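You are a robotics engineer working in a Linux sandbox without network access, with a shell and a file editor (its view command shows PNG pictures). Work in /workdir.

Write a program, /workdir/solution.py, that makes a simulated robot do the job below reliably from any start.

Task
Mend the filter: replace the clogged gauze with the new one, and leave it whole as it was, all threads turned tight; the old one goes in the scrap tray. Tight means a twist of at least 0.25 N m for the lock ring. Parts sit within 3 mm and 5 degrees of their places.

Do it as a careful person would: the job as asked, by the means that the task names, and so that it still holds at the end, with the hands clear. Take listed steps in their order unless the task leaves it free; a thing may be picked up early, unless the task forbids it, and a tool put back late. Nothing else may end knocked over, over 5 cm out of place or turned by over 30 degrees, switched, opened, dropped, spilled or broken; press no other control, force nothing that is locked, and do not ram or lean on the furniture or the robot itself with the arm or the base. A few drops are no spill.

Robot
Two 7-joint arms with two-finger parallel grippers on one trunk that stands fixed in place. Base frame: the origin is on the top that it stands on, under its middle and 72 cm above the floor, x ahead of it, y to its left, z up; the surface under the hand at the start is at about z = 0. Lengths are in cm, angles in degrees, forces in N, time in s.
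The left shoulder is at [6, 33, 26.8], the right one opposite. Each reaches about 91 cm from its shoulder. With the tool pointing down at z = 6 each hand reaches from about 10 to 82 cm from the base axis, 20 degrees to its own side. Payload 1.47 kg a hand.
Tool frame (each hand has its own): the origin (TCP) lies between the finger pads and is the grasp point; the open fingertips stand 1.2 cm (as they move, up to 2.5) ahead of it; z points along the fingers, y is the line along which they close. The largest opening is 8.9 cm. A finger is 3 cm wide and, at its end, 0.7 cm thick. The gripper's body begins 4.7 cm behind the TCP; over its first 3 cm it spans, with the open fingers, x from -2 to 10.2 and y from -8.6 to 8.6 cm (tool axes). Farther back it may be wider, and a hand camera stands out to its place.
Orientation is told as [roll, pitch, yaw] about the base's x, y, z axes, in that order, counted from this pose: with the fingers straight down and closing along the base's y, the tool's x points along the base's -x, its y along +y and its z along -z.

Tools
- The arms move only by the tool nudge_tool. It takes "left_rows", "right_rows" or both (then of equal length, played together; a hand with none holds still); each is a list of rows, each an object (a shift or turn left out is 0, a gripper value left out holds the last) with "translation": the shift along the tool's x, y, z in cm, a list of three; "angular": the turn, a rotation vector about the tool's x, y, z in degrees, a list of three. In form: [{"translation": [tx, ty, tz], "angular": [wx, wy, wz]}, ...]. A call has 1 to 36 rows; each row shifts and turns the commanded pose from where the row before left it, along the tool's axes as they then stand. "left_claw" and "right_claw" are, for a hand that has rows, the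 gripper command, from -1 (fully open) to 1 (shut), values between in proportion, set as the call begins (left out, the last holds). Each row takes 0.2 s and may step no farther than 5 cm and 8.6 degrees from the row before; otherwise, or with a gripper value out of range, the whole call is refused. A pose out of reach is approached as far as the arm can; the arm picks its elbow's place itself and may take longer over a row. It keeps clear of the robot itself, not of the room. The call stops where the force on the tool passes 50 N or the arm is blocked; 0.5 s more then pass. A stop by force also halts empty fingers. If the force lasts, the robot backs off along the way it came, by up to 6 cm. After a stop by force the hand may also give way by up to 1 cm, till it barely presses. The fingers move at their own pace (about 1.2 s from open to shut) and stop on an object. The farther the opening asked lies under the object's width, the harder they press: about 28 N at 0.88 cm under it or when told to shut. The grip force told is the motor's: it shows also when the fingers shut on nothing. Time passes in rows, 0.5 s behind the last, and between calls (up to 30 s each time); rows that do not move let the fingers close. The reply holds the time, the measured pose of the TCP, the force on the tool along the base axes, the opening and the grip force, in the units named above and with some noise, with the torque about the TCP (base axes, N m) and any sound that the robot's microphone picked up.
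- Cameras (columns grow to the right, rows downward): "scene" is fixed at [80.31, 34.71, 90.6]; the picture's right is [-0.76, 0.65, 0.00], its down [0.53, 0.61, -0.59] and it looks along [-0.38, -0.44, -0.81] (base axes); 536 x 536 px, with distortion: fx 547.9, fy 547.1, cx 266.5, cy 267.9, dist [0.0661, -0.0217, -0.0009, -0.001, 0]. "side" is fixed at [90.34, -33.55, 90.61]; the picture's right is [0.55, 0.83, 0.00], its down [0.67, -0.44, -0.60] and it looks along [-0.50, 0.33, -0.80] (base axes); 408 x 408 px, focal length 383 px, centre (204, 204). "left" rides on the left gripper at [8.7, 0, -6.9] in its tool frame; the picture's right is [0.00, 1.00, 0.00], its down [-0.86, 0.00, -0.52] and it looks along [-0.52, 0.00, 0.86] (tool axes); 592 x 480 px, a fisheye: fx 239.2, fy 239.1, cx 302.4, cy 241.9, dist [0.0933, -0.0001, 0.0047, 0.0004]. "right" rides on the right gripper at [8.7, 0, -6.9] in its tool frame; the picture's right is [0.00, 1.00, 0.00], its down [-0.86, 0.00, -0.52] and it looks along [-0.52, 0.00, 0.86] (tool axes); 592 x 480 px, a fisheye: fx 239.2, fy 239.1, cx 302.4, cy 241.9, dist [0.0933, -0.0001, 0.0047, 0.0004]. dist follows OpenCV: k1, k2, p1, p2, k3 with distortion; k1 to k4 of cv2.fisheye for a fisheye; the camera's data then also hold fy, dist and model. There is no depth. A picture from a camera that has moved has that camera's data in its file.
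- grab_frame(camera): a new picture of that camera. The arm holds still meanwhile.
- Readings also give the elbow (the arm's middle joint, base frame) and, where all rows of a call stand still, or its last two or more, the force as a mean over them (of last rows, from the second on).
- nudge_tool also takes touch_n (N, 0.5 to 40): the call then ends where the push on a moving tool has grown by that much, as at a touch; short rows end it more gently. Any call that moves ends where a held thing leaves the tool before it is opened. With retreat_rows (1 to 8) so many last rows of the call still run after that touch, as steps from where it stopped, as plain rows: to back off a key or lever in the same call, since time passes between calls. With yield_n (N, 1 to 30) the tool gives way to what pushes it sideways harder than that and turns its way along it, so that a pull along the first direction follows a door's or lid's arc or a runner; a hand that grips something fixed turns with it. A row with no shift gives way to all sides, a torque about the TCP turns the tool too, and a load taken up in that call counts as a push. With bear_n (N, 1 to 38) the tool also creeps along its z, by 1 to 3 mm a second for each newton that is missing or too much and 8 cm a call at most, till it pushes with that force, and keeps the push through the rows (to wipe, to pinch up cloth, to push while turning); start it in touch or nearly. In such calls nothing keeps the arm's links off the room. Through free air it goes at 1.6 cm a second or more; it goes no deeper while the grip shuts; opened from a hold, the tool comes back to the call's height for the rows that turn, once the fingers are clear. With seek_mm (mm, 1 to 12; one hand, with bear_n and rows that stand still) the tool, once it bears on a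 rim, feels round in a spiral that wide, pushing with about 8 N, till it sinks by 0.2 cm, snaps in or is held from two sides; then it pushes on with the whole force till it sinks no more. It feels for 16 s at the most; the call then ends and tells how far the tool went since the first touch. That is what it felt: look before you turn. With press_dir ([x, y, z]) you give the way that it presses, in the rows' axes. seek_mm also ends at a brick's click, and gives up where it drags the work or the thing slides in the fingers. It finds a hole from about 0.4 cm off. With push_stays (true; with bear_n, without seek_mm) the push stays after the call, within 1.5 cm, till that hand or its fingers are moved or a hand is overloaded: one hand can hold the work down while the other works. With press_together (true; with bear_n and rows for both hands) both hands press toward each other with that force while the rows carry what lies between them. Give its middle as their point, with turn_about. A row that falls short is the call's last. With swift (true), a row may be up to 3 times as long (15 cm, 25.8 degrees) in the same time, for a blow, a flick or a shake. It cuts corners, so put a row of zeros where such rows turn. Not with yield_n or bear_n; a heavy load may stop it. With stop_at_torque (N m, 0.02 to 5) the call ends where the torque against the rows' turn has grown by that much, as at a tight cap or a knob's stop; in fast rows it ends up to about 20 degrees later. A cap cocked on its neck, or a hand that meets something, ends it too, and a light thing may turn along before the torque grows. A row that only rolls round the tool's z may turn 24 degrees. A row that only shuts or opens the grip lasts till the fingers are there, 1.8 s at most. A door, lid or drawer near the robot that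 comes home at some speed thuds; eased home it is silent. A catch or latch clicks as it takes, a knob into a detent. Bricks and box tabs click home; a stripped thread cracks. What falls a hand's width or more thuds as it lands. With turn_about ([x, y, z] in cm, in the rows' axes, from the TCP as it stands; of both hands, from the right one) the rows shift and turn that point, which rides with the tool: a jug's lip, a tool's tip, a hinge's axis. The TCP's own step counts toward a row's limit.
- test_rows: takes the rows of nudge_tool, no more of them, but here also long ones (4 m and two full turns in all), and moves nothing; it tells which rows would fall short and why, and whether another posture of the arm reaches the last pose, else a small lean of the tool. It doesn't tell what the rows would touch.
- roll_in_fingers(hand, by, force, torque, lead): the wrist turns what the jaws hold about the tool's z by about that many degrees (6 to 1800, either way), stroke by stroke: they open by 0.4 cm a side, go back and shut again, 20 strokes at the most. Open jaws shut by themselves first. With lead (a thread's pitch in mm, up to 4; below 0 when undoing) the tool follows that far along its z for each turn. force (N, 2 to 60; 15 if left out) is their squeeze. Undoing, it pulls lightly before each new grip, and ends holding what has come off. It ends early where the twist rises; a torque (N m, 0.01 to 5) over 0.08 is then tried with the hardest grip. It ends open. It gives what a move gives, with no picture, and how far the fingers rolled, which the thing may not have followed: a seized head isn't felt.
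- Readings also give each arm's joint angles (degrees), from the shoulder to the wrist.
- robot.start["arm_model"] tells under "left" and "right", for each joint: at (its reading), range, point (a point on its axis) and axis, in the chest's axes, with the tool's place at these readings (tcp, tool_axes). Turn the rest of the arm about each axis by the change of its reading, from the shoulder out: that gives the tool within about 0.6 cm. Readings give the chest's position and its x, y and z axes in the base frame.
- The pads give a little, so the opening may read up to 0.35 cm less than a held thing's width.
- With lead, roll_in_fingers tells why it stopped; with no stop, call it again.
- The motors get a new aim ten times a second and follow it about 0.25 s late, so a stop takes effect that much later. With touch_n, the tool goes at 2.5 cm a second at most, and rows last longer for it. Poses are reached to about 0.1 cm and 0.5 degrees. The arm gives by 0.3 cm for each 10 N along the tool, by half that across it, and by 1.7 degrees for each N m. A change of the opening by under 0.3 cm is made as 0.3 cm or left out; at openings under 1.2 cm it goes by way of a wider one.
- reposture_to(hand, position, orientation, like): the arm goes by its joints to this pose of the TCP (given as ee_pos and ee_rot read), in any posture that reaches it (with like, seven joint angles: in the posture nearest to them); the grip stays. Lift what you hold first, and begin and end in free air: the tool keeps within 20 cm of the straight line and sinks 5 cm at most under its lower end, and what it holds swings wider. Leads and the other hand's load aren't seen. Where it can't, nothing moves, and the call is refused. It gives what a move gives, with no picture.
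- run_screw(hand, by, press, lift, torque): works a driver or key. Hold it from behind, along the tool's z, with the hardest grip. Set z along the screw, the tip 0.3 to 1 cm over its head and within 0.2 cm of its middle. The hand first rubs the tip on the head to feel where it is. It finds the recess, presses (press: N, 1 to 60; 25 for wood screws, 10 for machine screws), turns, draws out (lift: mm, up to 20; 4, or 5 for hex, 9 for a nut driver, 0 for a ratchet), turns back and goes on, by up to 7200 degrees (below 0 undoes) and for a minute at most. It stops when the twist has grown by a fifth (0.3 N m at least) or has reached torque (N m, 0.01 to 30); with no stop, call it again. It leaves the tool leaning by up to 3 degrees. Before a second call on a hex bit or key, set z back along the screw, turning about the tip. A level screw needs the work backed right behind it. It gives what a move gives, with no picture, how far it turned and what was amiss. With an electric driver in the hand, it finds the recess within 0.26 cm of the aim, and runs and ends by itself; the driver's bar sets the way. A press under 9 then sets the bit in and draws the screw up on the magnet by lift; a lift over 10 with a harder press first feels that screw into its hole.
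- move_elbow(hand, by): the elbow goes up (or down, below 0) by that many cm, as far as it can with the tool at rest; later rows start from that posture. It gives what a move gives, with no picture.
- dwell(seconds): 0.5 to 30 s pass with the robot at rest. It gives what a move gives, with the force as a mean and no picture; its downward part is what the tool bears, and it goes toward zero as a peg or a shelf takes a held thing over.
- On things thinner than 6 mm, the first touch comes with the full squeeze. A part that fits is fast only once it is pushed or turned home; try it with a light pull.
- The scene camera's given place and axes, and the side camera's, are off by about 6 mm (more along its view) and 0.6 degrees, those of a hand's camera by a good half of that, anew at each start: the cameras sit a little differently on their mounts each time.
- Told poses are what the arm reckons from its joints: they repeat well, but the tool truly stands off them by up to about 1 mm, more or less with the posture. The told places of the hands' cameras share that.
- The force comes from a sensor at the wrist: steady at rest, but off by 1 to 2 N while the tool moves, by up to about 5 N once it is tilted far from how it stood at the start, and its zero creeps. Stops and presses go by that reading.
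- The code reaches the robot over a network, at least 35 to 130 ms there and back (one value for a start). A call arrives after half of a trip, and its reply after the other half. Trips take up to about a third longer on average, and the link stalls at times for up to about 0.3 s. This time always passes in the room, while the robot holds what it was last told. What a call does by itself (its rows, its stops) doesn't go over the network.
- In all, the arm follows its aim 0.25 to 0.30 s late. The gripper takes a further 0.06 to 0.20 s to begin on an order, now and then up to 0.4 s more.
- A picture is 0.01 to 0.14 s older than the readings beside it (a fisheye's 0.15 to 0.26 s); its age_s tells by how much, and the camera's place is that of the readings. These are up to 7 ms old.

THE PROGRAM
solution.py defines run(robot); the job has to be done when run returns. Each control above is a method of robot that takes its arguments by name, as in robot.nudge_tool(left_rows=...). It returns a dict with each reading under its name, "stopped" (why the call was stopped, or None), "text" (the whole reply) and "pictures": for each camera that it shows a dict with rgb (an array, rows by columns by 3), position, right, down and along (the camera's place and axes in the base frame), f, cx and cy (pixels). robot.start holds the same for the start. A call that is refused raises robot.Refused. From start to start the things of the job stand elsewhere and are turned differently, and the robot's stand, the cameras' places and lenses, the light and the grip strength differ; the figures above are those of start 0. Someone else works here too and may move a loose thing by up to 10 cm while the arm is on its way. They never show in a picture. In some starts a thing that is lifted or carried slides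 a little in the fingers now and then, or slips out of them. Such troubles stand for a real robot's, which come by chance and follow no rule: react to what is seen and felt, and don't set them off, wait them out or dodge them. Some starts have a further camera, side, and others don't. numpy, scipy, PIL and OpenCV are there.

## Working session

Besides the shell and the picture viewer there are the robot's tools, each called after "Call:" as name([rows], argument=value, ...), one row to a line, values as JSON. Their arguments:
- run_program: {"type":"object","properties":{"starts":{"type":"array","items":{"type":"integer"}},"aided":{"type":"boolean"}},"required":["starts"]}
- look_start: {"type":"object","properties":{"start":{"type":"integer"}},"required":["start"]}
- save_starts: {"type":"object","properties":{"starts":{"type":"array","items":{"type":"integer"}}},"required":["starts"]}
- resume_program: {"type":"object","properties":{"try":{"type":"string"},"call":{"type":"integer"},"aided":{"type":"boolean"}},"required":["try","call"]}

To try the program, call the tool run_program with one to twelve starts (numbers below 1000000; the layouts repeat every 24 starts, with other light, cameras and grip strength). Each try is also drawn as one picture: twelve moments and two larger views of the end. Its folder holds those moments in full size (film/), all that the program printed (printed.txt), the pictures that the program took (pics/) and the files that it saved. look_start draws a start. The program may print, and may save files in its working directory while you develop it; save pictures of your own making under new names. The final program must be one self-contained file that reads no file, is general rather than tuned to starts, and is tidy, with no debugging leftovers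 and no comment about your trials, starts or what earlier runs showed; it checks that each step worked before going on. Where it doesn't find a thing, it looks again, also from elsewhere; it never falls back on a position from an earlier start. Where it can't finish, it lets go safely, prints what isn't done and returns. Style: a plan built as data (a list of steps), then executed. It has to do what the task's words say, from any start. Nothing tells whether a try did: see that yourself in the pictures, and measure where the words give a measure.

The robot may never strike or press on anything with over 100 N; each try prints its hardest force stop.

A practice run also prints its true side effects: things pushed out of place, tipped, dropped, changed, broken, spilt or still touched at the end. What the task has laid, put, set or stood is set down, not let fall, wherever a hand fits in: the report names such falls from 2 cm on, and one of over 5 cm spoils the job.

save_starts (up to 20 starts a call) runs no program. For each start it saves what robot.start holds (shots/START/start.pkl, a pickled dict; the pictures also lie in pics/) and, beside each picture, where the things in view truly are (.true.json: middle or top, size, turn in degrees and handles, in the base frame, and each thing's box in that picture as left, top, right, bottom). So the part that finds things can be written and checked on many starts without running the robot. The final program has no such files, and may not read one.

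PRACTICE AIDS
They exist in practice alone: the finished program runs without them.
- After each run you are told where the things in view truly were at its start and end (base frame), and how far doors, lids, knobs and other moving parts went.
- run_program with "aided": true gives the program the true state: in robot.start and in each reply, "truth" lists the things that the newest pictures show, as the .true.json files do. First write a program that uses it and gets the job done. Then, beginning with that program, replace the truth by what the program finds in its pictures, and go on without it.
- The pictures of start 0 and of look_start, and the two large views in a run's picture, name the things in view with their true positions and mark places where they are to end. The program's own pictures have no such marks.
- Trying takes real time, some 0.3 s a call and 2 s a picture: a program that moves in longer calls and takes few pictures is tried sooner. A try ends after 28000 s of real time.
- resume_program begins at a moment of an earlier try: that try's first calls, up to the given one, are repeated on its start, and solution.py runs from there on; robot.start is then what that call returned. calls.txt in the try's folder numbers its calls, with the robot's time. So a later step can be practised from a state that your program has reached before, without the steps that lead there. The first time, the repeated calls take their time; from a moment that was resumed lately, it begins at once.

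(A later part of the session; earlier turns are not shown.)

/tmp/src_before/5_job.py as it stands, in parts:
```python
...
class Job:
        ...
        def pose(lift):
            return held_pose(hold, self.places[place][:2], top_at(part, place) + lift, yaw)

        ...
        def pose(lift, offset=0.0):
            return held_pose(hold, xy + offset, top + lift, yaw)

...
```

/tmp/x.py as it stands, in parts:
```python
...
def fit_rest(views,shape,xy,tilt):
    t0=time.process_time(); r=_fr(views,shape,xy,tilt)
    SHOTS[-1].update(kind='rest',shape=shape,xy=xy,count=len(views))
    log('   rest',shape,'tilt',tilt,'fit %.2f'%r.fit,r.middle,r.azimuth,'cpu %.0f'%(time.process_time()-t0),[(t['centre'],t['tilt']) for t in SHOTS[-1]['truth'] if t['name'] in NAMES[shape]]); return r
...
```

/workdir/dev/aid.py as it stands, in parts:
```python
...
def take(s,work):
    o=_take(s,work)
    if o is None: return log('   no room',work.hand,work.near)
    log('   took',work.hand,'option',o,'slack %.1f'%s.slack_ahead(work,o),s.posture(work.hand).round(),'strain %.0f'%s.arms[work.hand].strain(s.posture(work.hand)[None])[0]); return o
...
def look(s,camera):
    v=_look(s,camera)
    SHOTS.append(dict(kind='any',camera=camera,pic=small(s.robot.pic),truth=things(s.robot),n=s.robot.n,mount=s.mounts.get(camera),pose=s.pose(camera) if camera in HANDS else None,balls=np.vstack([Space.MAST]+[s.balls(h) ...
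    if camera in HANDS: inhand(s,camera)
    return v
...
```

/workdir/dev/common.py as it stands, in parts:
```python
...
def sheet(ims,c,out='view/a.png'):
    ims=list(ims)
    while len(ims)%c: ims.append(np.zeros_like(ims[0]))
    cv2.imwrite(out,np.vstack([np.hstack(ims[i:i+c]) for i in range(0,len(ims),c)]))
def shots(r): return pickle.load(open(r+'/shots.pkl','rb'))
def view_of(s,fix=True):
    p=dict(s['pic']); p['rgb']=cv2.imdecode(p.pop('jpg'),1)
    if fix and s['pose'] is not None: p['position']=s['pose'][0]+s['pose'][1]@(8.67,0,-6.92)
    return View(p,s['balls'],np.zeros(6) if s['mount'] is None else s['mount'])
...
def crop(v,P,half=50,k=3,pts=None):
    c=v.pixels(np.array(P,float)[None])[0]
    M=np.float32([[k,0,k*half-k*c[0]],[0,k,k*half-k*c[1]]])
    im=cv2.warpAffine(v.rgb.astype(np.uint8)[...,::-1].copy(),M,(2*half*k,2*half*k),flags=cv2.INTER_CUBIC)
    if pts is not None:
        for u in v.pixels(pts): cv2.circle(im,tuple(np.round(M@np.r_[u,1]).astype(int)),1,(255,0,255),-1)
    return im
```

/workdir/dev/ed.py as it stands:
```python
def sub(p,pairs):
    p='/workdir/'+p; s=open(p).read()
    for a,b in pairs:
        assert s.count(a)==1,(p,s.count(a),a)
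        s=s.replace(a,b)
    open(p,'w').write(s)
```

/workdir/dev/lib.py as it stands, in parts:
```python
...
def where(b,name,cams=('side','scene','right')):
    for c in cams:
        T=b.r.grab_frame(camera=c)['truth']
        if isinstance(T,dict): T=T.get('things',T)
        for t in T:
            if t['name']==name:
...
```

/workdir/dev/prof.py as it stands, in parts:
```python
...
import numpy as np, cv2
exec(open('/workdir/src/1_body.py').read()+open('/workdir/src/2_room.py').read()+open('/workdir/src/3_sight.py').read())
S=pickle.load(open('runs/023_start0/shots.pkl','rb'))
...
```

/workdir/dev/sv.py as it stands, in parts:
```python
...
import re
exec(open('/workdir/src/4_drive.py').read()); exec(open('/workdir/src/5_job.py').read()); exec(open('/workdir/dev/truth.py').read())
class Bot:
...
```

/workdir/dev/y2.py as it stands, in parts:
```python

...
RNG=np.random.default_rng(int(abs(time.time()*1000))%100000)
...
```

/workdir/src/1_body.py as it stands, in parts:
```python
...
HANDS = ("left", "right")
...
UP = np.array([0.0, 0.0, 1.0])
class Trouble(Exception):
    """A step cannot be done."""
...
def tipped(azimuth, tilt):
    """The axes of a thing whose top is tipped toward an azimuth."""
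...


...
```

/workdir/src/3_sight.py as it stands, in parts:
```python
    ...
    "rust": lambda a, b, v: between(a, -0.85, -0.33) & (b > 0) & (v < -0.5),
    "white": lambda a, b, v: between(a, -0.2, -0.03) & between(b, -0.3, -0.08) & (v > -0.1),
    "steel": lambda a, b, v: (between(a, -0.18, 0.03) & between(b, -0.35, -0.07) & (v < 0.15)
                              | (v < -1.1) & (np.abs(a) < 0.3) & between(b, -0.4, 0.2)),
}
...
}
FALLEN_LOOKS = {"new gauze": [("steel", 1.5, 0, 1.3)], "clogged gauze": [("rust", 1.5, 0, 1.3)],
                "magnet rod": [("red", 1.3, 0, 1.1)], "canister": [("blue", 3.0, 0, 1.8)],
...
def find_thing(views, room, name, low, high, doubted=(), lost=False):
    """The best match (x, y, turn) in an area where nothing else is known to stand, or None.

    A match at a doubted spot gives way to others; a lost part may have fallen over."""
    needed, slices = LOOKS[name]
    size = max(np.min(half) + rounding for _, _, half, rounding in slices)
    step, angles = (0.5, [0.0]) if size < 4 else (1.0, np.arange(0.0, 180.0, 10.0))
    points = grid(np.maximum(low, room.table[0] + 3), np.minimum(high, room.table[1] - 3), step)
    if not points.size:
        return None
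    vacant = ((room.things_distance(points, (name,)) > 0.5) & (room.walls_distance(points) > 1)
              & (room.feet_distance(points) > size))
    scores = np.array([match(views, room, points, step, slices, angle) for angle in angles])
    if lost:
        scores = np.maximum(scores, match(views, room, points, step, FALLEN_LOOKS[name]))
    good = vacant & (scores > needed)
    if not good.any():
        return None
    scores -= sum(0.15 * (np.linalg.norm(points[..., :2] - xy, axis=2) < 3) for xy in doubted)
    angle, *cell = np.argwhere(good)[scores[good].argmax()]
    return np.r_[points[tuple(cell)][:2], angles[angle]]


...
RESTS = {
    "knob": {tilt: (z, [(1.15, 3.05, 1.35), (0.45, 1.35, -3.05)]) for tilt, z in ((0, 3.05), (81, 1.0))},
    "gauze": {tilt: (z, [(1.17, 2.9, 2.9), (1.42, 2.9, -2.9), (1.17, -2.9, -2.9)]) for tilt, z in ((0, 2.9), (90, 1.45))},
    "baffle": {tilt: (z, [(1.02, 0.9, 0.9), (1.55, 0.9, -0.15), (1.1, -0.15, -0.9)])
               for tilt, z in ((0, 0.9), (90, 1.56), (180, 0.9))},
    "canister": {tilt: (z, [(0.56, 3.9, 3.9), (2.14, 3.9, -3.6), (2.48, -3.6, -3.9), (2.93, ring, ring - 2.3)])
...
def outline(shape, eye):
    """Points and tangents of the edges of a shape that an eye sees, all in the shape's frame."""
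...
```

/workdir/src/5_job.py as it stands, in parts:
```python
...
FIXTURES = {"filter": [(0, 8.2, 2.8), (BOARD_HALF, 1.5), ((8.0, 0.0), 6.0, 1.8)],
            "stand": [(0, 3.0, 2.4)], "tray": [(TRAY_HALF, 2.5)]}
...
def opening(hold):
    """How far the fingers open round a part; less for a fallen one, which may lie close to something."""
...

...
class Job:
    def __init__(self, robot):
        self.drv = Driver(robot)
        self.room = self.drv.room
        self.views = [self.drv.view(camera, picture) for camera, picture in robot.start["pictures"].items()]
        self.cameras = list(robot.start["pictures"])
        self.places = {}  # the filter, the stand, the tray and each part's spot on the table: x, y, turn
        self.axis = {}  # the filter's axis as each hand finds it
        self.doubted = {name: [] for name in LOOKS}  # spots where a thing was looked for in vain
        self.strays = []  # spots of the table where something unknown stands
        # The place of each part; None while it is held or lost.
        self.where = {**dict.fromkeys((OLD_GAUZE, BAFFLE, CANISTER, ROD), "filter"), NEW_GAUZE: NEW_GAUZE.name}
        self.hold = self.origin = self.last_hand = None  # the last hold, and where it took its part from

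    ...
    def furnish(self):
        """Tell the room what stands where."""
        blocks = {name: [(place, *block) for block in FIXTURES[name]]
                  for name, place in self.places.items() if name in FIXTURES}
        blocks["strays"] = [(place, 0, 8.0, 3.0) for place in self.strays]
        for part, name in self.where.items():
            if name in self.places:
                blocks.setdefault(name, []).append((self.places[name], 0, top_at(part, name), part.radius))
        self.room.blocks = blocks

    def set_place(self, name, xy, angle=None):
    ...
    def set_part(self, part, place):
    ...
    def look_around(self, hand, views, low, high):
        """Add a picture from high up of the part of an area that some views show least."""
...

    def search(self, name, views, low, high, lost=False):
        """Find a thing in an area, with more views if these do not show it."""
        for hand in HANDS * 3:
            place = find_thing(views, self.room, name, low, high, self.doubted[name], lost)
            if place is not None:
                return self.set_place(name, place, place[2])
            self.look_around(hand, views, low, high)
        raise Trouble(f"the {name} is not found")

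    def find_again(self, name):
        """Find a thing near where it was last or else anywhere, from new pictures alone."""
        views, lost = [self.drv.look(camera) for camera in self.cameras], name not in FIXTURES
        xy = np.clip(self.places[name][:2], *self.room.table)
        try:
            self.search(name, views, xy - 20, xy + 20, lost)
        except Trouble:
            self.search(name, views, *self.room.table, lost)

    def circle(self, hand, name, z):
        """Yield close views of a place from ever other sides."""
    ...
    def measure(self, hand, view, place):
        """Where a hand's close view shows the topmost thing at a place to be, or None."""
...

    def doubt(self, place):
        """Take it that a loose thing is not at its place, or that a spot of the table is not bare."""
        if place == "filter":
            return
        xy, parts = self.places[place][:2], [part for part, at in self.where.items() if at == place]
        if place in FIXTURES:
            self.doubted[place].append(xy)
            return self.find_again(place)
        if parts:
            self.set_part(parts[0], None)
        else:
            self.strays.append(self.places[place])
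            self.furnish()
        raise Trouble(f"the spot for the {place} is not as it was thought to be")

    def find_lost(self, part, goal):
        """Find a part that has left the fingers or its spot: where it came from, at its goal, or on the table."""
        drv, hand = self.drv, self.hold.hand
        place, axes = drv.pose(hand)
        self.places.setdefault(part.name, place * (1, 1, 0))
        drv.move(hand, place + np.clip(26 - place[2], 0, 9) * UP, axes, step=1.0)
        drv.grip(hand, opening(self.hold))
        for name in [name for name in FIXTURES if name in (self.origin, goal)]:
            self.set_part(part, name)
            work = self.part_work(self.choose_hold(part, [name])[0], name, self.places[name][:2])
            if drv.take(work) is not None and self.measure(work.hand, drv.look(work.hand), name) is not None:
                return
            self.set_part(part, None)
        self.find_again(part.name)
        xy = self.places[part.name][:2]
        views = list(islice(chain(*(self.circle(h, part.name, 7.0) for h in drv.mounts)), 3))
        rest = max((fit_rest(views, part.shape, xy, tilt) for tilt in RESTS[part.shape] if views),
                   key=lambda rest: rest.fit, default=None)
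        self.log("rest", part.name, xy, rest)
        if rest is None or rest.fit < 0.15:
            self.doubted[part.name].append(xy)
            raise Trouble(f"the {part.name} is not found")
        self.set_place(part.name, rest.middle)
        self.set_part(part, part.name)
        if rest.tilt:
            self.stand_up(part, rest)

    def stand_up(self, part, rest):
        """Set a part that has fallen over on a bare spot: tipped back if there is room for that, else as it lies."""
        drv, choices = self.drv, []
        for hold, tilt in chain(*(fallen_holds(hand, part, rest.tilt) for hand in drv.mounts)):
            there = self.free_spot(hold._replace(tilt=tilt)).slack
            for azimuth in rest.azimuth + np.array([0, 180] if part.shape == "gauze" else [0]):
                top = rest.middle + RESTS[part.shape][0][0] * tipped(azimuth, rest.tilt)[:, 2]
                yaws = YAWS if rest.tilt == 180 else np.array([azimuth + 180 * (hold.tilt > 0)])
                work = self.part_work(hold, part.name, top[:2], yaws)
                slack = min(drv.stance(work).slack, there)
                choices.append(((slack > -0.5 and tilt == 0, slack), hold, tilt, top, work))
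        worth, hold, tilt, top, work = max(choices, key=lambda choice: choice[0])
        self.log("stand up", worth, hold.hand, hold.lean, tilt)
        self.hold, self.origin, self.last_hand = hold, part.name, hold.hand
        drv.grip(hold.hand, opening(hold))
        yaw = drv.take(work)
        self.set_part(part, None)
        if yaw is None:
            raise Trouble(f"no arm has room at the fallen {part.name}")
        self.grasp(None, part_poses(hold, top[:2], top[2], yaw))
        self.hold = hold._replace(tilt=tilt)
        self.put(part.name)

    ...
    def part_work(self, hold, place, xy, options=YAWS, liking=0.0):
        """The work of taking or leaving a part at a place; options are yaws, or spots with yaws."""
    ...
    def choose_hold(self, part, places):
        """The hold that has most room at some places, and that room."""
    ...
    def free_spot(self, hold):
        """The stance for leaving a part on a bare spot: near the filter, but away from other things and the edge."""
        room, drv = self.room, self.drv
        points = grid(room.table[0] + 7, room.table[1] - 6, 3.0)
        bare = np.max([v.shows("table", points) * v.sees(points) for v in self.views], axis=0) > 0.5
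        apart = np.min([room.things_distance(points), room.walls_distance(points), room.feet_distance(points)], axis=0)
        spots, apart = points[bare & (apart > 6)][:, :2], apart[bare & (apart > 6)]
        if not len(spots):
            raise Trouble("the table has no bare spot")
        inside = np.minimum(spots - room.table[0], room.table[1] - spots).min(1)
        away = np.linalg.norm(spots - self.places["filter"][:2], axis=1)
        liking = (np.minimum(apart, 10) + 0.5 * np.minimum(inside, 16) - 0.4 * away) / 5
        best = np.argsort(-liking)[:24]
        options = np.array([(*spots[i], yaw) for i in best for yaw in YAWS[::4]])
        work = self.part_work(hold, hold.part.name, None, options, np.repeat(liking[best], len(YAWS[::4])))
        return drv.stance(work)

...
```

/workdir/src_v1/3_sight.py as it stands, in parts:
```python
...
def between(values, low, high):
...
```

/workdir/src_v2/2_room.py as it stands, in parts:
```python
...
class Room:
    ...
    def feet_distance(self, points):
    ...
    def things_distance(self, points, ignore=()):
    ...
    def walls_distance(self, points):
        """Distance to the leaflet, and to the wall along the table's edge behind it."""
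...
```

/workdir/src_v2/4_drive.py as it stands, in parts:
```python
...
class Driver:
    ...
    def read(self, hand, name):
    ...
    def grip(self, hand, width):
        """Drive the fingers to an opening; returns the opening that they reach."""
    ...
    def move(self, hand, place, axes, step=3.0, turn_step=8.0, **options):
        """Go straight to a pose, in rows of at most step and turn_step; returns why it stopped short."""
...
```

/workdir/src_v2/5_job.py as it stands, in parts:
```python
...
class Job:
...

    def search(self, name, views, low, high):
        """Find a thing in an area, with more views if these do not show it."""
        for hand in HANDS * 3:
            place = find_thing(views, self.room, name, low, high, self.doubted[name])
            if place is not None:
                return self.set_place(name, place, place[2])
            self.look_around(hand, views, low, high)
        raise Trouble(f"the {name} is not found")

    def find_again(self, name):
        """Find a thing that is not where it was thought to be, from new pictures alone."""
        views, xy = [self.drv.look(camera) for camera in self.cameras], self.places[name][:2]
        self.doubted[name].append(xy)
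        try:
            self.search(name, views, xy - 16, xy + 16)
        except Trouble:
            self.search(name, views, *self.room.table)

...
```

View /workdir/runs/050_start2/film.png

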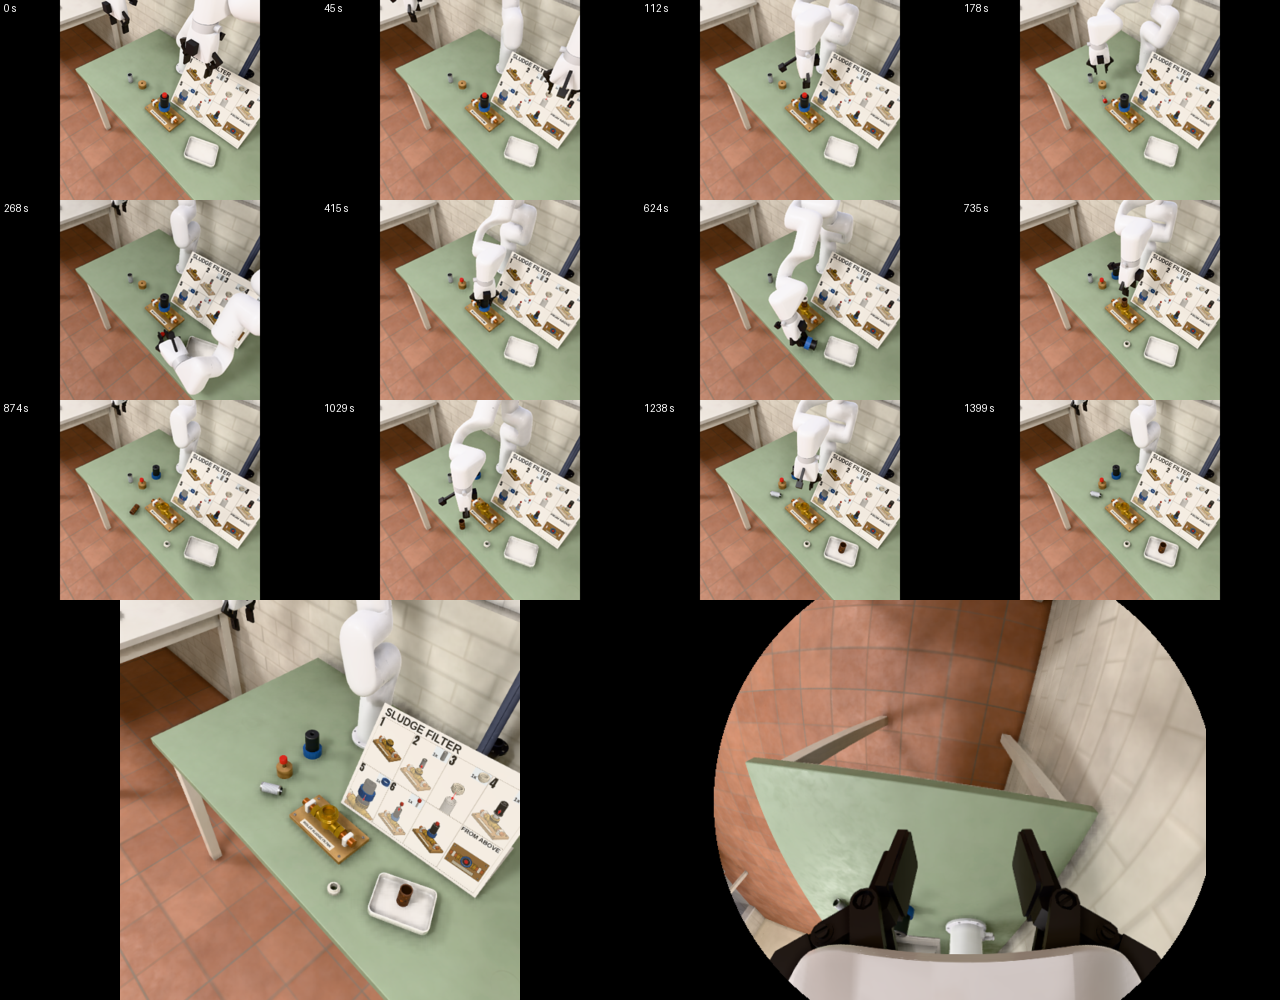

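```bash
cd /workdir && for s in 2 7 11; do echo "=== $s"; grep -v "took\|stroke\|twist\|no room\|posture off\|leftover" runs/050_start$s/log.txt | sed 's/np.float32//; s/np.float64//; s/array//g' | grep -v "measure filter\|rest .* Rest" | cut -c1-170 | awk -v s=$s '(s==2 && NR>3 && NR<62) || (s==7 && NR>3 && NR<72) || (s==11 && NR>22)'; done
```

```text
=== 2
#63 t113 mounts {'left': ([ 0.09,  0.2 ,  0.23, -0.07,  0.07,  0.  ]), 'right': ([-0.06, -0.05,  0.4 , -0.07,  0.14,  0.1 ])} [ 41.1  -15.02  90.  ]
#63 t113 STEP put the magnet rod in its stand
#67 t120 hold right magnet rod 0.0 0
#88 inhand magnet rod lean 0.0 off [ 0.02  0.   -0.02] tilt 1 width 2.37 force 21.4
#88 t150 measure magnet rod None expected [ 43. -31.] 0.0 true None error None found [ 43. -31.] score 0.00
#92 t159 LET FALL magnet rod
#92 t159 STEP put the magnet rod in its stand
#100 t177 measure stand knob expected [ 37. -39.] 6.6 true [ 42.8 -30.3   3.1  81. ] error None found None score 0.09
   rest knob tilt 0 fit 0.14 [ 43.52 -28.22   3.05] 0.0 cpu 0 [([42.8, -30.3, 1.0], 81)]
   rest knob tilt 81 fit 0.24 [ 42.68 -30.26   1.  ] 69.0 cpu 4 [([42.8, -30.3, 1.0], 81)]
#124 t208 stand up (True, (-0.4654528652041394)) left 78.0 0
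#127 t220 hold left magnet rod 78.0 81
#138 t238 STEP put the magnet rod in its stand
#144 inhand magnet rod lean 78.0 off [-0.   -0.04 -0.01] tilt 82 width 2.31 force 16.6
#149 inhand magnet rod lean 78.0 off [ 0.02 -0.02  0.26] tilt 75 width 2.37 force 16.7
#153 inhand magnet rod lean 78.0 off [0.01 0.02 0.22] tilt 3 width 2.37 force 16.6
#153 t256 measure magnet rod None expected [52. -4.] 0.0 true None error None found [52. -4.] score 0.00
#160 t268 put magnet rod [0. 0.] 0.0 short 0.06
#166 t275 measure magnet rod knob expected [52. -4.] 6.1 true [51.8 -4.5  6.1  0. ] error [0.   0.14] found [51.8  -4.36] score 0.41
#166 t275 STEP put the magnet rod in its stand
#175 t292 measure magnet rod knob expected [52. -4.] 6.1 true [51.8 -4.5  6.1  0. ] error [0.02 0.08] found [51.82 -4.42] score 0.49
#175 t292 hold right magnet rod 0.0 0
#189 inhand magnet rod lean 0.0 off [0.06 0.03 0.04] tilt 0 width 2.39 force 21.3
#189 t315 measure stand stand expected [ 36.5 -39.5] 3.0 true [ 37. -39.   3.   0.] error [ 0.02 -0.04] found [ 37.02 -39.04] score 0.52
#199 t333 put magnet rod [0. 0.] 0.0 short 0.04
#205 t339 measure stand knob expected [ 37.02 -39.04] 6.6 true [ 37.1 -39.    6.6   0. ] error [0.02 0.  ] found [ 37.12 -39.  ] score 0.47
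#205 t339 STEP break the lock ring loose
#227 t374 STEP run the lock ring off
#270 t478 STEP set the canister and ring aside
#274 t482 hold right canister 0.0 0
#286 inhand canister lean 0.0 off [-0.   -0.02 -0.  ] tilt 0 width 4.32 force 21.4
#289 inhand canister lean 0.0 off [-0.05  0.01 -0.01] tilt 0 width 4.32 force 21.9
#289 t506 measure canister None expected [52. -1.] 0.0 true None error None found [52. -1.] score 0.00
#293 t515 LET FALL canister
#293 t515 STEP run the lock ring off
#293 t515 STEP set the canister and ring aside
   rest canister tilt 0 fit 0.07 [52.52 -1.8   3.9 ] 0.0 cpu 0 [([52.4, 0.2, 2.9], 90)]
   rest canister tilt 97 fit 0.14 [52.78 -0.42  2.65] 298.0 cpu 4 [([52.4, 0.2, 2.9], 90)]
   rest canister tilt 98 fit 0.18 [52.5  0.2  2.7] 299.0 cpu 4 [([52.4, 0.2, 2.9], 90)]
   rest canister tilt 99 fit 0.13 [52.32  0.48  2.75] 298.0 cpu 5 [([52.4, 0.2, 2.9], 90)]
   rest canister tilt 101 fit 0.14 [53.1  -1.02  2.8 ] 303.0 cpu 5 [([52.4, 0.2, 2.9], 90)]
   rest canister tilt 90 fit 0.26 [52.42  0.28  2.9 ] 296.0 cpu 6 [([52.4, 0.2, 2.9], 90)]
   rest canister tilt 86 fit 0.31 [52.4   0.24  2.8 ] 296.0 cpu 6 [([52.4, 0.2, 2.9], 90)]
#321 t558 stand up (True, (0.7323854574022957)) right 65.0 0
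#328 t602 hold right canister 65.0 86
#353 inhand canister lean 65.0 off [ 0.02  0.01 -0.04] tilt 4 width 4.29 force 21.7
#353 t639 measure canister None expected [ 25. -40.] 0.0 true None error None found [ 25. -40.] score 0.00
#361 t656 put canister [0. 0.] 0.0 short 0.09
#367 t664 measure canister canister expected [ 25. -40.] 7.8 true [ 25.  -40.2   7.8   0. ] error [ 0.1  -0.24] found [ 25.1  -40.44] score 0.41
#367 t664 STEP set the flow baffle aside
#374 t675 hold right flow baffle 0.0 0
#392 inhand flow baffle lean 0.0 off [ 0.06 -0.04 -0.  ] tilt 0 width 3.17 force 21.5
#395 inhand flow baffle lean 0.0 off [ 0.09 -0.05  0.  ] tilt 0 width 3.17 force 21.9
#395 t711 measure flow baffle None expected [52. -1.] 0.0 true None error None found [52. -1.] score 0.00
#399 t721 LET FALL flow baffle
#399 t721 STEP set the flow baffle aside
   rest baffle tilt 0 fit 0.38 [52.02 -0.82  0.9 ] 0.0 cpu 0 []
   rest baffle tilt 90 fit 0.08 [46.48 -3.34  1.56] 218.0 cpu 6 []
=== 7
#65 t102 mounts {'left': ([ 0.  ,  0.04, -0.28,  0.11,  0.06,  0.03]), 'right': ([ 0.03, -0.03, -0.08,  0.06, -0.02, -0.02])} [16.11 10.   90.  ]
#65 t102 STEP put the magnet rod in its stand
#76 t124 hold left magnet rod 0.0 0
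#88 inhand magnet rod lean 0.0 off [-0.04 -0.01  0.02] tilt 0 width 2.4 force 16.6
#88 t144 measure magnet rod None expected [21. -8.] 0.0 true None error None found [21. -8.] score 0.00
#92 t152 LET FALL magnet rod
#92 t152 STEP put the magnet rod in its stand
#101 t165 measure stand knob expected [ 11.5 -14. ] 6.6 true [19.3 -9.8  3.1 81. ] error None found None score 0.08
   rest knob tilt 0 fit 0.07 [22.72 -7.14  3.05] 0.0 cpu 0 [([19.3, -9.8, 1.0], 81)]
   rest knob tilt 81 fit 0.25 [19.24 -9.76  1.  ] 41.0 cpu 4 [([19.3, -9.8, 1.0], 81)]
#119 t183 stand up (True, (2.2085570847626723)) right 65.0 0
#127 t209 hold right magnet rod 65.0 81
#142 inhand magnet rod lean 65.0 off [-0.01  0.05  0.05] tilt 1 width 2.37 force 16.8
#142 t232 measure magnet rod None expected [24. -8.] 0.0 true None error None found [24. -8.] score 0.00
#153 t248 put magnet rod [0. 0.] 0.0 short 0.05
#159 t255 measure magnet rod knob expected [24. -8.] 6.1 true [24.1 -7.9  6.1  0. ] error [ 0.   -0.18] found [24.1  -8.08] score 0.46
#168 t273 measure magnet rod knob expected [24. -8.] 6.1 true [24.1 -7.9  6.1  0. ] error [-0.04  0.06] found [24.06 -7.84] score 0.47
#168 t273 hold left magnet rod 0.0 0
   #182 reposture_to heard: thud | stopped (left hand): the held thing left the tool; the commanded pose is now the measured one
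#182 t295 STEP put the magnet rod in its stand
#187 t303 measure stand knob expected [ 11.5 -14. ] 6.6 true [22.4 -8.9  6.1  0. ] error None found None score 0.08
   rest knob tilt 0 fit 0.41 [22.35 -8.82  3.05] 0.0 cpu 0 [([22.4, -8.9, 3.1], 0)]
   rest knob tilt 81 fit 0.08 [ 19.57 -11.6    1.  ] 93.0 cpu 4 [([22.4, -8.9, 3.1], 0)]
#209 t332 measure magnet rod knob expected [22.35 -8.82] 6.1 true [22.4 -8.9  6.1  0. ] error [0.03 0.08] found [22.43 -8.82] score 0.47
#209 t332 hold left magnet rod 0.0 0
#221 inhand magnet rod lean 0.0 off [ 0.02  0.01 -0.02] tilt 0 width 2.4 force 16.9
#221 t350 measure stand stand expected [ 11.5 -14. ] 3.0 true [ 12. -14.   3.   0.] error [0.02 0.  ] found [ 12.02 -14.  ] score 0.45
#229 t366 put magnet rod [0. 0.] 0.0 short 0.0
#235 t371 measure stand knob expected [ 12.02 -14.  ] 6.6 true [ 12.  -14.1   6.6   0. ] error [0.04 0.14] found [ 12.04 -13.96] score 0.44
#235 t371 STEP break the lock ring loose
#254 t402 STEP run the lock ring off
#296 t502 STEP set the canister and ring aside
#301 t507 hold left canister 0.0 0
#313 inhand canister lean 0.0 off [ 0.02  0.03 -0.01] tilt 0 width 4.22 force 16.6
#316 inhand canister lean 0.0 off [ 0.02  0.03 -0.08] tilt 0 width 4.22 force 16.0
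#316 t531 measure canister None expected [21. -8.] 0.0 true None error None found [21. -8.] score 0.00
#320 t541 LET FALL canister
#320 t541 STEP run the lock ring off
#320 t541 STEP set the canister and ring aside
   rest canister tilt 0 fit 0.09 [20.28 -6.12  3.9 ] 0.0 cpu 0 [([21.9, -7.6, 2.7], 99)]
   rest canister tilt 97 fit 0.25 [21.34 -6.04  2.65] 110.0 cpu 4 [([21.9, -7.6, 2.7], 99)]
   rest canister tilt 98 fit 0.26 [21.6 -6.8  2.7] 110.0 cpu 4 [([21.9, -7.6, 2.7], 99)]
   rest canister tilt 99 fit 0.33 [21.92 -7.58  2.75] 111.0 cpu 5 [([21.9, -7.6, 2.7], 99)]
   rest canister tilt 101 fit 0.25 [21.94 -7.68  2.8 ] 111.0 cpu 5 [([21.9, -7.6, 2.7], 99)]
   rest canister tilt 90 fit 0.14 [21.8  -7.54  2.9 ] 115.0 cpu 6 [([21.9, -7.6, 2.7], 99)]
   rest canister tilt 86 fit 0.12 [21.08 -7.74  2.8 ] 114.0 cpu 6 [([21.9, -7.6, 2.7], 99)]
#348 t578 stand up (False, (1.9357011374474136)) left 110.0 99
#351 t611 hold left canister 110.0 99
#363 inhand canister lean 110.0 off [ 0.   -0.02  0.06] tilt 99 width 4.29 force 18.1
#363 t631 measure canister None expected [27. -8.] 0.0 true None error None found [27. -8.] score 0.00
#369 t644 put canister [0. 0.] 0.0 short 0.02
#373 t650 STEP run the lock ring off
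#373 t650 STEP set the canister and ring aside
   rest canister tilt 0 fit 0.06 [ 28.7  -13.74   3.9 ] 0.0 cpu 0 [([28.0, -11.8, 2.7], 100)]
   rest canister tilt 97 fit 0.25 [ 27.5  -10.18   2.65] 105.0 cpu 6 [([28.0, -11.8, 2.7], 100)]
   rest canister tilt 98 fit 0.26 [ 27.74 -10.88   2.7 ] 103.0 cpu 5 [([28.0, -11.8, 2.7], 100)]
   rest canister tilt 99 fit 0.32 [ 27.94 -11.72   2.75] 104.0 cpu 7 [([28.0, -11.8, 2.7], 100)]
   rest canister tilt 101 fit 0.24 [ 28.   -12.08   2.8 ] 103.0 cpu 8 [([28.0, -11.8, 2.7], 100)]
   rest canister tilt 90 fit 0.17 [ 28.12 -12.56   2.9 ] 103.0 cpu 9 [([28.0, -11.8, 2.7], 100)]
   rest canister tilt 86 fit 0.20 [ 28.1  -11.82   2.8 ] 286.0 cpu 9 [([28.0, -11.8, 2.7], 100)]
#393 t671 stand up (True, (2.5255927561772658)) right 78.0 0
#401 t716 hold right canister 78.0 99
   #418 reposture_to stopped (right hand): the held thing left the tool; the commanded pose is now the measured one
#418 t742 STEP run the lock ring off
#418 t742 STEP set the canister and ring aside
   rest canister tilt 0 fit 0.10 [ 26.96 -10.34   3.9 ] 0.0 cpu 0 [([25.8, -11.0, 2.8], 101)]
   rest canister tilt 97 fit 0.25 [ 23.94 -11.94   2.65] 207.0 cpu 7 [([25.8, -11.0, 2.8], 101)]
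   rest canister tilt 98 fit 0.26 [ 24.58 -11.6    2.7 ] 206.0 cpu 6 [([25.8, -11.0, 2.8], 101)]
=== 11
#157 t251 measure stand stand expected [ 37. -29.] 3.0 true [ 37. -29.   3.   0.] error [0.   0.04] found [ 37.   -28.96] score 0.52
#163 t265 put magnet rod [0. 0.] 0.0 short 0.0
#169 t271 measure stand knob expected [ 37.   -28.96] 6.6 true [ 37.  -29.1   6.6   0. ] error [ 0.06 -0.06] found [ 37.06 -29.16] score 0.48
#169 t271 STEP break the lock ring loose
#197 t311 STEP run the lock ring off
#240 t412 STEP set the canister and ring aside
#244 t417 hold left canister 0.0 0
#258 inhand canister lean 0.0 off [-0.12  0.04  0.02] tilt 0 width 4.32 force 16.1
#261 inhand canister lean 0.0 off [-0.08  0.05  0.06] tilt 0 width 4.32 force 16.3
#261 t442 measure canister None expected [ 25. -11.] 0.0 true None error None found [ 25. -11.] score 0.00
#265 t452 LET FALL canister
#265 t452 STEP run the lock ring off
#265 t452 STEP set the canister and ring aside
   rest canister tilt 0 fit 0.07 [ 27.98 -10.14   3.9 ] 0.0 cpu 0 [([26.6, -10.8, 2.8], 85)]
   rest canister tilt 97 fit 0.16 [ 26.46 -10.1    2.65] 32.0 cpu 4 [([26.6, -10.8, 2.8], 85)]
   rest canister tilt 98 fit 0.22 [ 26.42 -10.04   2.7 ] 32.0 cpu 4 [([26.6, -10.8, 2.8], 85)]
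   rest canister tilt 99 fit 0.21 [ 24.86 -11.88   2.75] 214.0 cpu 5 [([26.6, -10.8, 2.8], 85)]
   rest canister tilt 101 fit 0.11 [ 26.38 -10.34   2.8 ] 35.0 cpu 5 [([26.6, -10.8, 2.8], 85)]
   rest canister tilt 90 fit 0.15 [ 26.48 -10.76   2.9 ] 32.0 cpu 6 [([26.6, -10.8, 2.8], 85)]
   rest canister tilt 86 fit 0.31 [ 26.54 -10.74   2.8 ] 216.0 cpu 6 [([26.6, -10.8, 2.8], 85)]
#288 t483 stand up (True, (2.5976770087673358)) right 78.0 0
#295 t525 hold right canister 78.0 86
#310 inhand canister lean 78.0 off [-0.18  0.05  0.02] tilt 1 width 4.22 force 17.3
#310 t548 measure canister None expected [ 19. -14.] 0.0 true None error None found [ 19. -14.] score 0.00
#316 t561 put canister [0. 0.] 0.0 short 0.18
#322 t568 measure canister canister expected [ 19. -14.] 7.8 true [ 18.9 -14.    7.8   0. ] error [ 0.12 -0.1 ] found [ 19.02 -14.1 ] score 0.41
#322 t568 STEP set the flow baffle aside
#328 t577 hold right flow baffle 0.0 0
#348 inhand flow baffle lean 0.0 off [ 0.16 -0.   -0.04] tilt 1 width 3.14 force 16.6
#352 inhand flow baffle lean 0.0 off [ 0.21  0.   -0.05] tilt 1 width 3.14 force 16.6
#352 t615 measure flow baffle None expected [28. -5.] 0.0 true None error None found [28. -5.] score 0.00
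#356 t624 LET FALL flow baffle
#356 t624 STEP set the flow baffle aside
   rest baffle tilt 0 fit 0.09 [ 11.56 -13.84   0.9 ] 0.0 cpu 0 [([16.1, 2.5, 0.9], 0)]
   rest baffle tilt 90 fit 0.08 [ 11.88 -14.72   1.56] 260.0 cpu 6 [([16.1, 2.5, 0.9], 0)]
   rest baffle tilt 180 fit 0.10 [ 11.8 -13.8   0.9] 0.0 cpu 0 [([16.1, 2.5, 0.9], 0)]
#384 t664 STEP set the flow baffle aside
#407 t710 rest flow baffle [ 12.  -28.5] None
#407 t710 STEP set the flow baffle aside
#427 t745 rest flow baffle [ 13.5 -31.5] None
#427 t745 STEP set the flow baffle aside
   #449 REFUSED reposture_to it found no way there; nothing moved
   #450 REFUSED reposture_to it found no way there; nothing moved
   #451 REFUSED reposture_to it found no way there; nothing moved
   #452 REFUSED reposture_to it found no way there; nothing moved
   rest baffle tilt 0 fit 0.08 [  9.96 -36.1    0.9 ] 0.0 cpu 0 []
   rest baffle tilt 90 fit 0.13 [  6.4  -40.28   1.56] 278.0 cpu 3 []
   rest baffle tilt 180 fit 0.08 [  8.1  -37.94   0.9 ] 0.0 cpu 0 []
#458 t789 STEP set the flow baffle aside
   rest baffle tilt 0 fit 0.01 [ 26.8  -51.56   0.9 ] 0.0 cpu 0 []
   rest baffle tilt 90 fit 0.01 [ 24.18 -50.04   1.56] 159.0 cpu 4 []
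   rest baffle tilt 180 fit 0.00 [ 26.44 -51.3    0.9 ] 0.0 cpu 0 []
#490 t840 STEP set the flow baffle aside
   rest baffle tilt 0 fit 0.02 [  6.84 -42.9    0.9 ] 0.0 cpu 0 []
   rest baffle tilt 90 fit 0.03 [  6.14 -41.4    1.56] 307.0 cpu 5 []
   rest baffle tilt 180 fit 0.01 [  6.92 -42.84   0.9 ] 0.0 cpu 0 []
```

```bash
cd /workdir && cat > /tmp/v.py <<'EOF'
exec(open('dev/common.py').read())
ims=[]
for r in ('runs/050_start7','runs/050_start2'):
    S=shots(r)
    for i,s in enumerate(S):
        if s['kind']=='rest' and s['shape']=='gauze':
            V=[view_of(x) for x in S[i+1-s['count']:i+1]]
            R=fit_rest(V,'gauze',s['xy'],90)
            if R.fit>0.2 and len(ims)<12:
                print(r,s['n'],R); ims+=[crop(v,R.middle,40,4) for v in V]
sheet(ims,3)
EOF
python3 /tmp/v.py
```

```text
runs/050_start7 731 Rest(fit=np.float32(0.37901467), middle=array([-0.82, 17.28,  1.45]), azimuth=2.0, tilt=90)
runs/050_start7 874 Rest(fit=np.float32(0.2774738), middle=array([  0.66, -17.1 ,   1.45]), azimuth=214.0, tilt=90)
runs/050_start2 487 Rest(fit=np.float32(0.44884366), middle=array([ 51.3 , -27.34,   1.45]), azimuth=20.0, tilt=90)
runs/050_start2 658 Rest(fit=np.float32(0.25433153), middle=array([ 44.38, -35.66,   1.45]), azimuth=301.0, tilt=90)
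```

View /workdir/view/a.png

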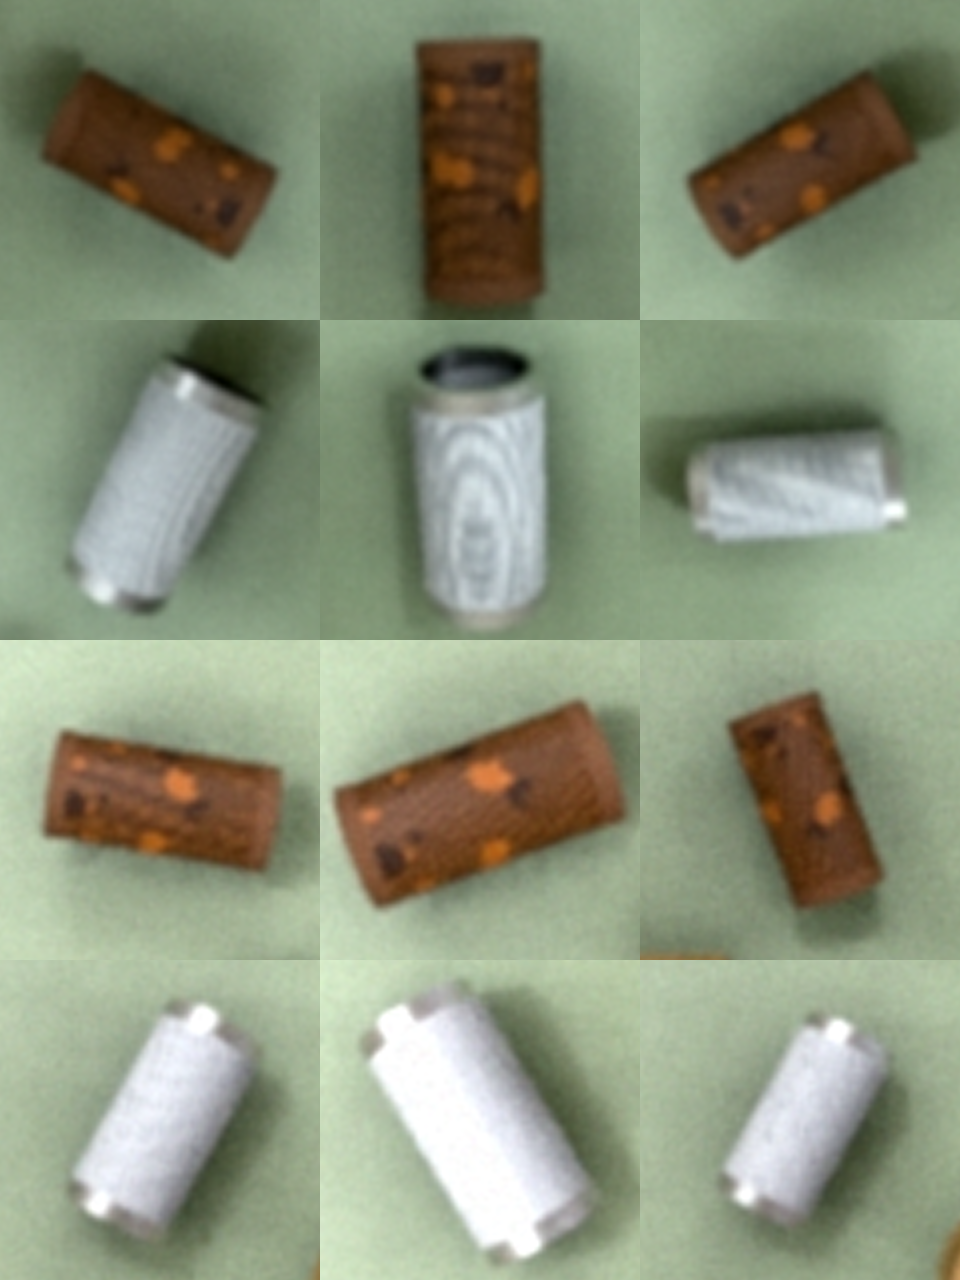

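```bash
cd /workdir && cat > /tmp/e.py <<'EOF'
exec(open('dev/ed.py').read())
sub('src/3_sight.py',[
('''    "white": lambda a, b, v: between(a, -0.2, -0.03) & between(b, -0.3, -0.08) & (v > -0.1),
''','''    "white": lambda a, b, v: between(a, -0.2, -0.03) & between(b, -0.3, -0.08) & (v > -0.1),
    "grey": lambda a, b, v: between(a, -0.2, 0.03) & between(b, -0.35, -0.07) & (v > -0.9),
'''),
('''{"new gauze": [("steel", 1.5, 0, 1.3)]''','''{"new gauze": [("grey", 1.5, 0, 1.3)]'''),
('''scores -= sum(0.15 *''','''scores -= sum(0.3 *'''),
])
s=open('src/5_job.py').read()
a=s.index('    def doubt(self, place):'); b=s.index('    def stand_up(')
s=s[:a]+'''    def doubt(self, place):
        """Take it that a loose thing is not at its place, or that a spot of the table will not do for one."""
        if place != "filter":
            self.doubted[place].append(self.places[place][:2])
            if place in FIXTURES:
                return self.find_again(place)
            for part in [part for part, at in self.where.items() if at == place]:
                self.set_part(part, None)
            raise Trouble(f"the spot for the {place} is not as it was thought to be")

    def find_lost(self, part, goal):
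        """Find a part that has left the fingers or its spot: where it came from, at its goal, or on the table."""
        drv, hand = self.drv, self.hold.hand
        place, axes = drv.pose(hand)
        xy = np.clip(self.places.setdefault(part.name, place * (1, 1, 0))[:2], *self.room.table)
        drv.move(hand, place + np.clip(26 - place[2], 0, 9) * UP, axes, step=1.0)
        drv.grip(hand, opening(self.hold))
        for name in [name for name in FIXTURES if name in (self.origin, goal)]:
            self.set_part(part, name)
            work = self.part_work(self.choose_hold(part, [name])[0], name, self.places[name][:2])
            if drv.take(work) is not None and self.measure(work.hand, drv.look(work.hand), name) is not None:
                return
            self.set_part(part, None)
        views = [drv.look(camera) for camera in self.cameras]
        for hand, reach in zip(cycle(HANDS), (10, 20, 20, 30, 150, 150)):
            self.look_around(hand, views, xy - reach, xy + reach)
            spot = find_thing(views, self.room, part.name, xy - reach, xy + reach, self.doubted[part.name], lost=True)
            rest = None if spot is None else self.examine(part, spot, views)
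            self.set_place(part.name, rest.middle if rest else xy)
            if rest:
                self.set_part(part, part.name)
                return self.stand_up(part, rest) if rest.tilt else None
        raise Trouble(f"the {part.name} is not found")

    def examine(self, part, spot, views):
        """How close views show a part to rest near a spot of the table, or None; one of them is added to views."""
        self.set_place(part.name, spot)
        close = list(islice(chain(*(self.circle(hand, part.name, 7.0) for hand in self.drv.mounts)), 3))
        views += close[:1]
        rests = [fit_rest(close, part.shape, spot[:2], tilt) for tilt in RESTS[part.shape] if close]
        rests = [rest for rest in rests if rest.fit > 0.15 and self.room.things_distance(rest.middle * (1, 1, 0)) > 0.5]
        if not rests:
            self.doubted[part.name].append(spot[:2])
        return max(rests, key=lambda rest: rest.fit, default=None)

'''+s[b:]
open('src/5_job.py','w').write(s)
sub('src/5_job.py',[
('''        self.strays = []  # spots of the table where something unknown stands
''',''),
('''        blocks["strays"] = [(place, 0, 8.0, 3.0) for place in self.strays]
''',''),
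('''    def search(self, name, views, low, high, lost=False):''','''    def search(self, name, views, low, high):'''),
('''low, high, self.doubted[name], lost)
''','''low, high, self.doubted[name])
'''),
('''        views, lost = [self.drv.look(camera) for camera in self.cameras], name not in FIXTURES
        xy = np.clip(self.places[name][:2], *self.room.table)
        try:
            self.search(name, views, xy - 20, xy + 20, lost)
        except Trouble:
            self.search(name, views, *self.room.table, lost)
''','''        views, xy = [self.drv.look(camera) for camera in self.cameras], self.places[name][:2]
        try:
            self.search(name, views, xy - 20, xy + 20)
        except Trouble:
            self.search(name, views, *self.room.table)
'''),
('''        apart = np.min([room.things_distance(points), room.walls_distance(points), room.feet_distance(points)], axis=0)
''','''        apart = np.min([room.things_distance(points), room.walls_distance(points), room.feet_distance(points),
                        *(np.linalg.norm(points[..., :2] - xy, axis=2) for xy in self.doubted[hold.part.name])], axis=0)
'''),
])
EOF
python3 /tmp/e.py; grep -n "strays" src/*.py dev/aid.py dev/y2.py; sed -n '/=== 7/,$p' /dev/null; grep -v "took\|stroke\|twist\|no room\|posture off\|leftover" runs/050_start7/log.txt | sed 's/np.float32//; s/np.float64//; s/array//g' | grep -v "measure filter\|rest .* Rest" | cut -c1-150 | sed -n '/set the flow baffle aside/,/STEP put the clogged/p' | head -50
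```

```text
#475 t859 STEP set the flow baffle aside
#481 t867 hold left flow baffle 0.0 0
#501 inhand flow baffle lean 0.0 off [ 0.13  0.03 -0.02] tilt 1 width 3.17 force 17.6
#505 inhand flow baffle lean 0.0 off [ 0.14  0.04 -0.01] tilt 1 width 3.17 force 17.6
#505 t904 measure flow baffle None expected [  0. -17.] 0.0 true None error None found [  0. -17.] score 0.00
#509 t914 LET FALL flow baffle
#509 t914 STEP set the flow baffle aside
   rest baffle tilt 0 fit 0.07 [ -4.58 -21.16   0.9 ] 0.0 cpu 0 [([-2.5, -20.8, 0.9], 0)]
   rest baffle tilt 90 fit 0.10 [ -4.66 -21.26   1.56] 208.0 cpu 6 [([-2.5, -20.8, 0.9], 0)]
   rest baffle tilt 180 fit 0.11 [ -4.16 -20.98   0.9 ] 0.0 cpu 0 [([-2.5, -20.8, 0.9], 0)]
#535 t948 STEP set the flow baffle aside
   rest baffle tilt 0 fit 0.25 [ -2.86 -20.6    0.9 ] 0.0 cpu 0 [([-2.5, -20.8, 0.9], 0)]
   rest baffle tilt 90 fit 0.10 [ -4.66 -20.88   1.56] 5.0 cpu 6 [([-2.5, -20.8, 0.9], 0)]
   rest baffle tilt 180 fit 0.29 [ -2.86 -20.84   0.9 ] 0.0 cpu 0 [([-2.5, -20.8, 0.9], 0)]
#560 t983 stand up (False, (-0.033016859859853476)) right -115.0 -90
#571 t1012 hold right flow baffle -115.0 -180
#593 inhand flow baffle lean -115.0 off [0.22 0.01 0.38] tilt 90 width 3.14 force 18.1
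#593 t1046 measure flow baffle None expected [ -3. -14.] 0.0 true None error None found [ -3. -14.] score 0.00
#598 t1055 put flow baffle [0. 0.] 0.0 short 0.42
#602 t1060 STEP set the flow baffle aside
   rest baffle tilt 0 fit 0.15 [ -5.74 -14.02   0.9 ] 0.0 cpu 0 [([-4.0, -14.0, 1.6], 90)]
   rest baffle tilt 90 fit 0.31 [ -3.96 -13.96   1.56] 166.0 cpu 6 [([-4.0, -14.0, 1.6], 90)]
   rest baffle tilt 180 fit 0.18 [ -5.74 -14.06   0.9 ] 0.0 cpu 0 [([-4.0, -14.0, 1.6], 90)]
#630 t1098 stand up (True, (1.0203291005304123)) right 65.0 0
#641 t1133 hold right flow baffle 65.0 90
#658 inhand flow baffle lean 65.0 off [-0.06  0.04  0.01] tilt 1 width 3.14 force 16.9
#658 t1160 measure flow baffle None expected [ 21. -23.] 0.0 true None error None found [ 21. -23.] score 0.00
#663 t1170 put flow baffle [0. 0.] 0.0 short 0.07
#669 t1177 measure flow baffle baffle expected [ 21. -23.] 1.8 true [ 21.  -23.    1.8   0. ] error [0.1  0.02] found [ 21.1  -22.98] score 0.52
#669 t1177 STEP put the clogged gauze in the scrap tray
```

```bash
cd /workdir && cat > /tmp/v.py <<'EOF'
exec(open('dev/common.py').read())
ims=[]
for r in ('runs/050_start7','runs/050_start2'):
    S=shots(r)
    for i,s in enumerate(S):
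        if s['kind']=='rest' and s['shape']=='baffle':
            V=[view_of(x) for x in S[i+1-s['count']:i+1]]
            F=[fit_rest(V,'baffle',s['xy'],k) for k in (0,90,180)]; R=max(F,key=lambda f:f.fit)
            print(r,s['n'],s['xy'],[round(float(f.fit),2) for f in F],R.middle,[v.eye.round() for v in V]); A=tipped(R.azimuth,R.tilt)
            ims+=[crop(v,R.middle,26,4) for v in V]+[crop(v,R.middle,26,4,R.middle+outline(RESTS['baffle'][R.tilt][1],(v.eye-R.middle)@A)[0]@A.T) for v in V]
sheet(ims,6)
EOF
python3 /tmp/v.py
```

```text
runs/050_start7 535 [ -8. -18.] [0.08, 0.1, 0.11] [ -4.28 -21.02   0.9 ] [array([-12., -26.,  24.]), array([ -0., -14.,  20.]), array([-16., -14.,  27.])]
runs/050_start7 560 [ -8. -18.] [0.29, 0.1, 0.31] [ -2.86 -21.14   0.9 ] [array([-16., -14.,  24.]), array([ -0., -22.,  20.]), array([ -0., -14.,  27.])]
runs/050_start7 630 [ -3.5 -13.5] [0.16, 0.28, 0.19] [ -3.96 -13.96   1.56] [array([-11.,  -9.,  24.]), array([  4., -18.,  20.]), array([ -8., -21.,  27.])]
runs/050_start2 428 [51.5 -1. ] [0.36, 0.08, 0.27] [52.02 -0.78  0.9 ] [array([59., -5., 24.]), array([43., -1., 20.]), array([47., -8., 27.])]
```

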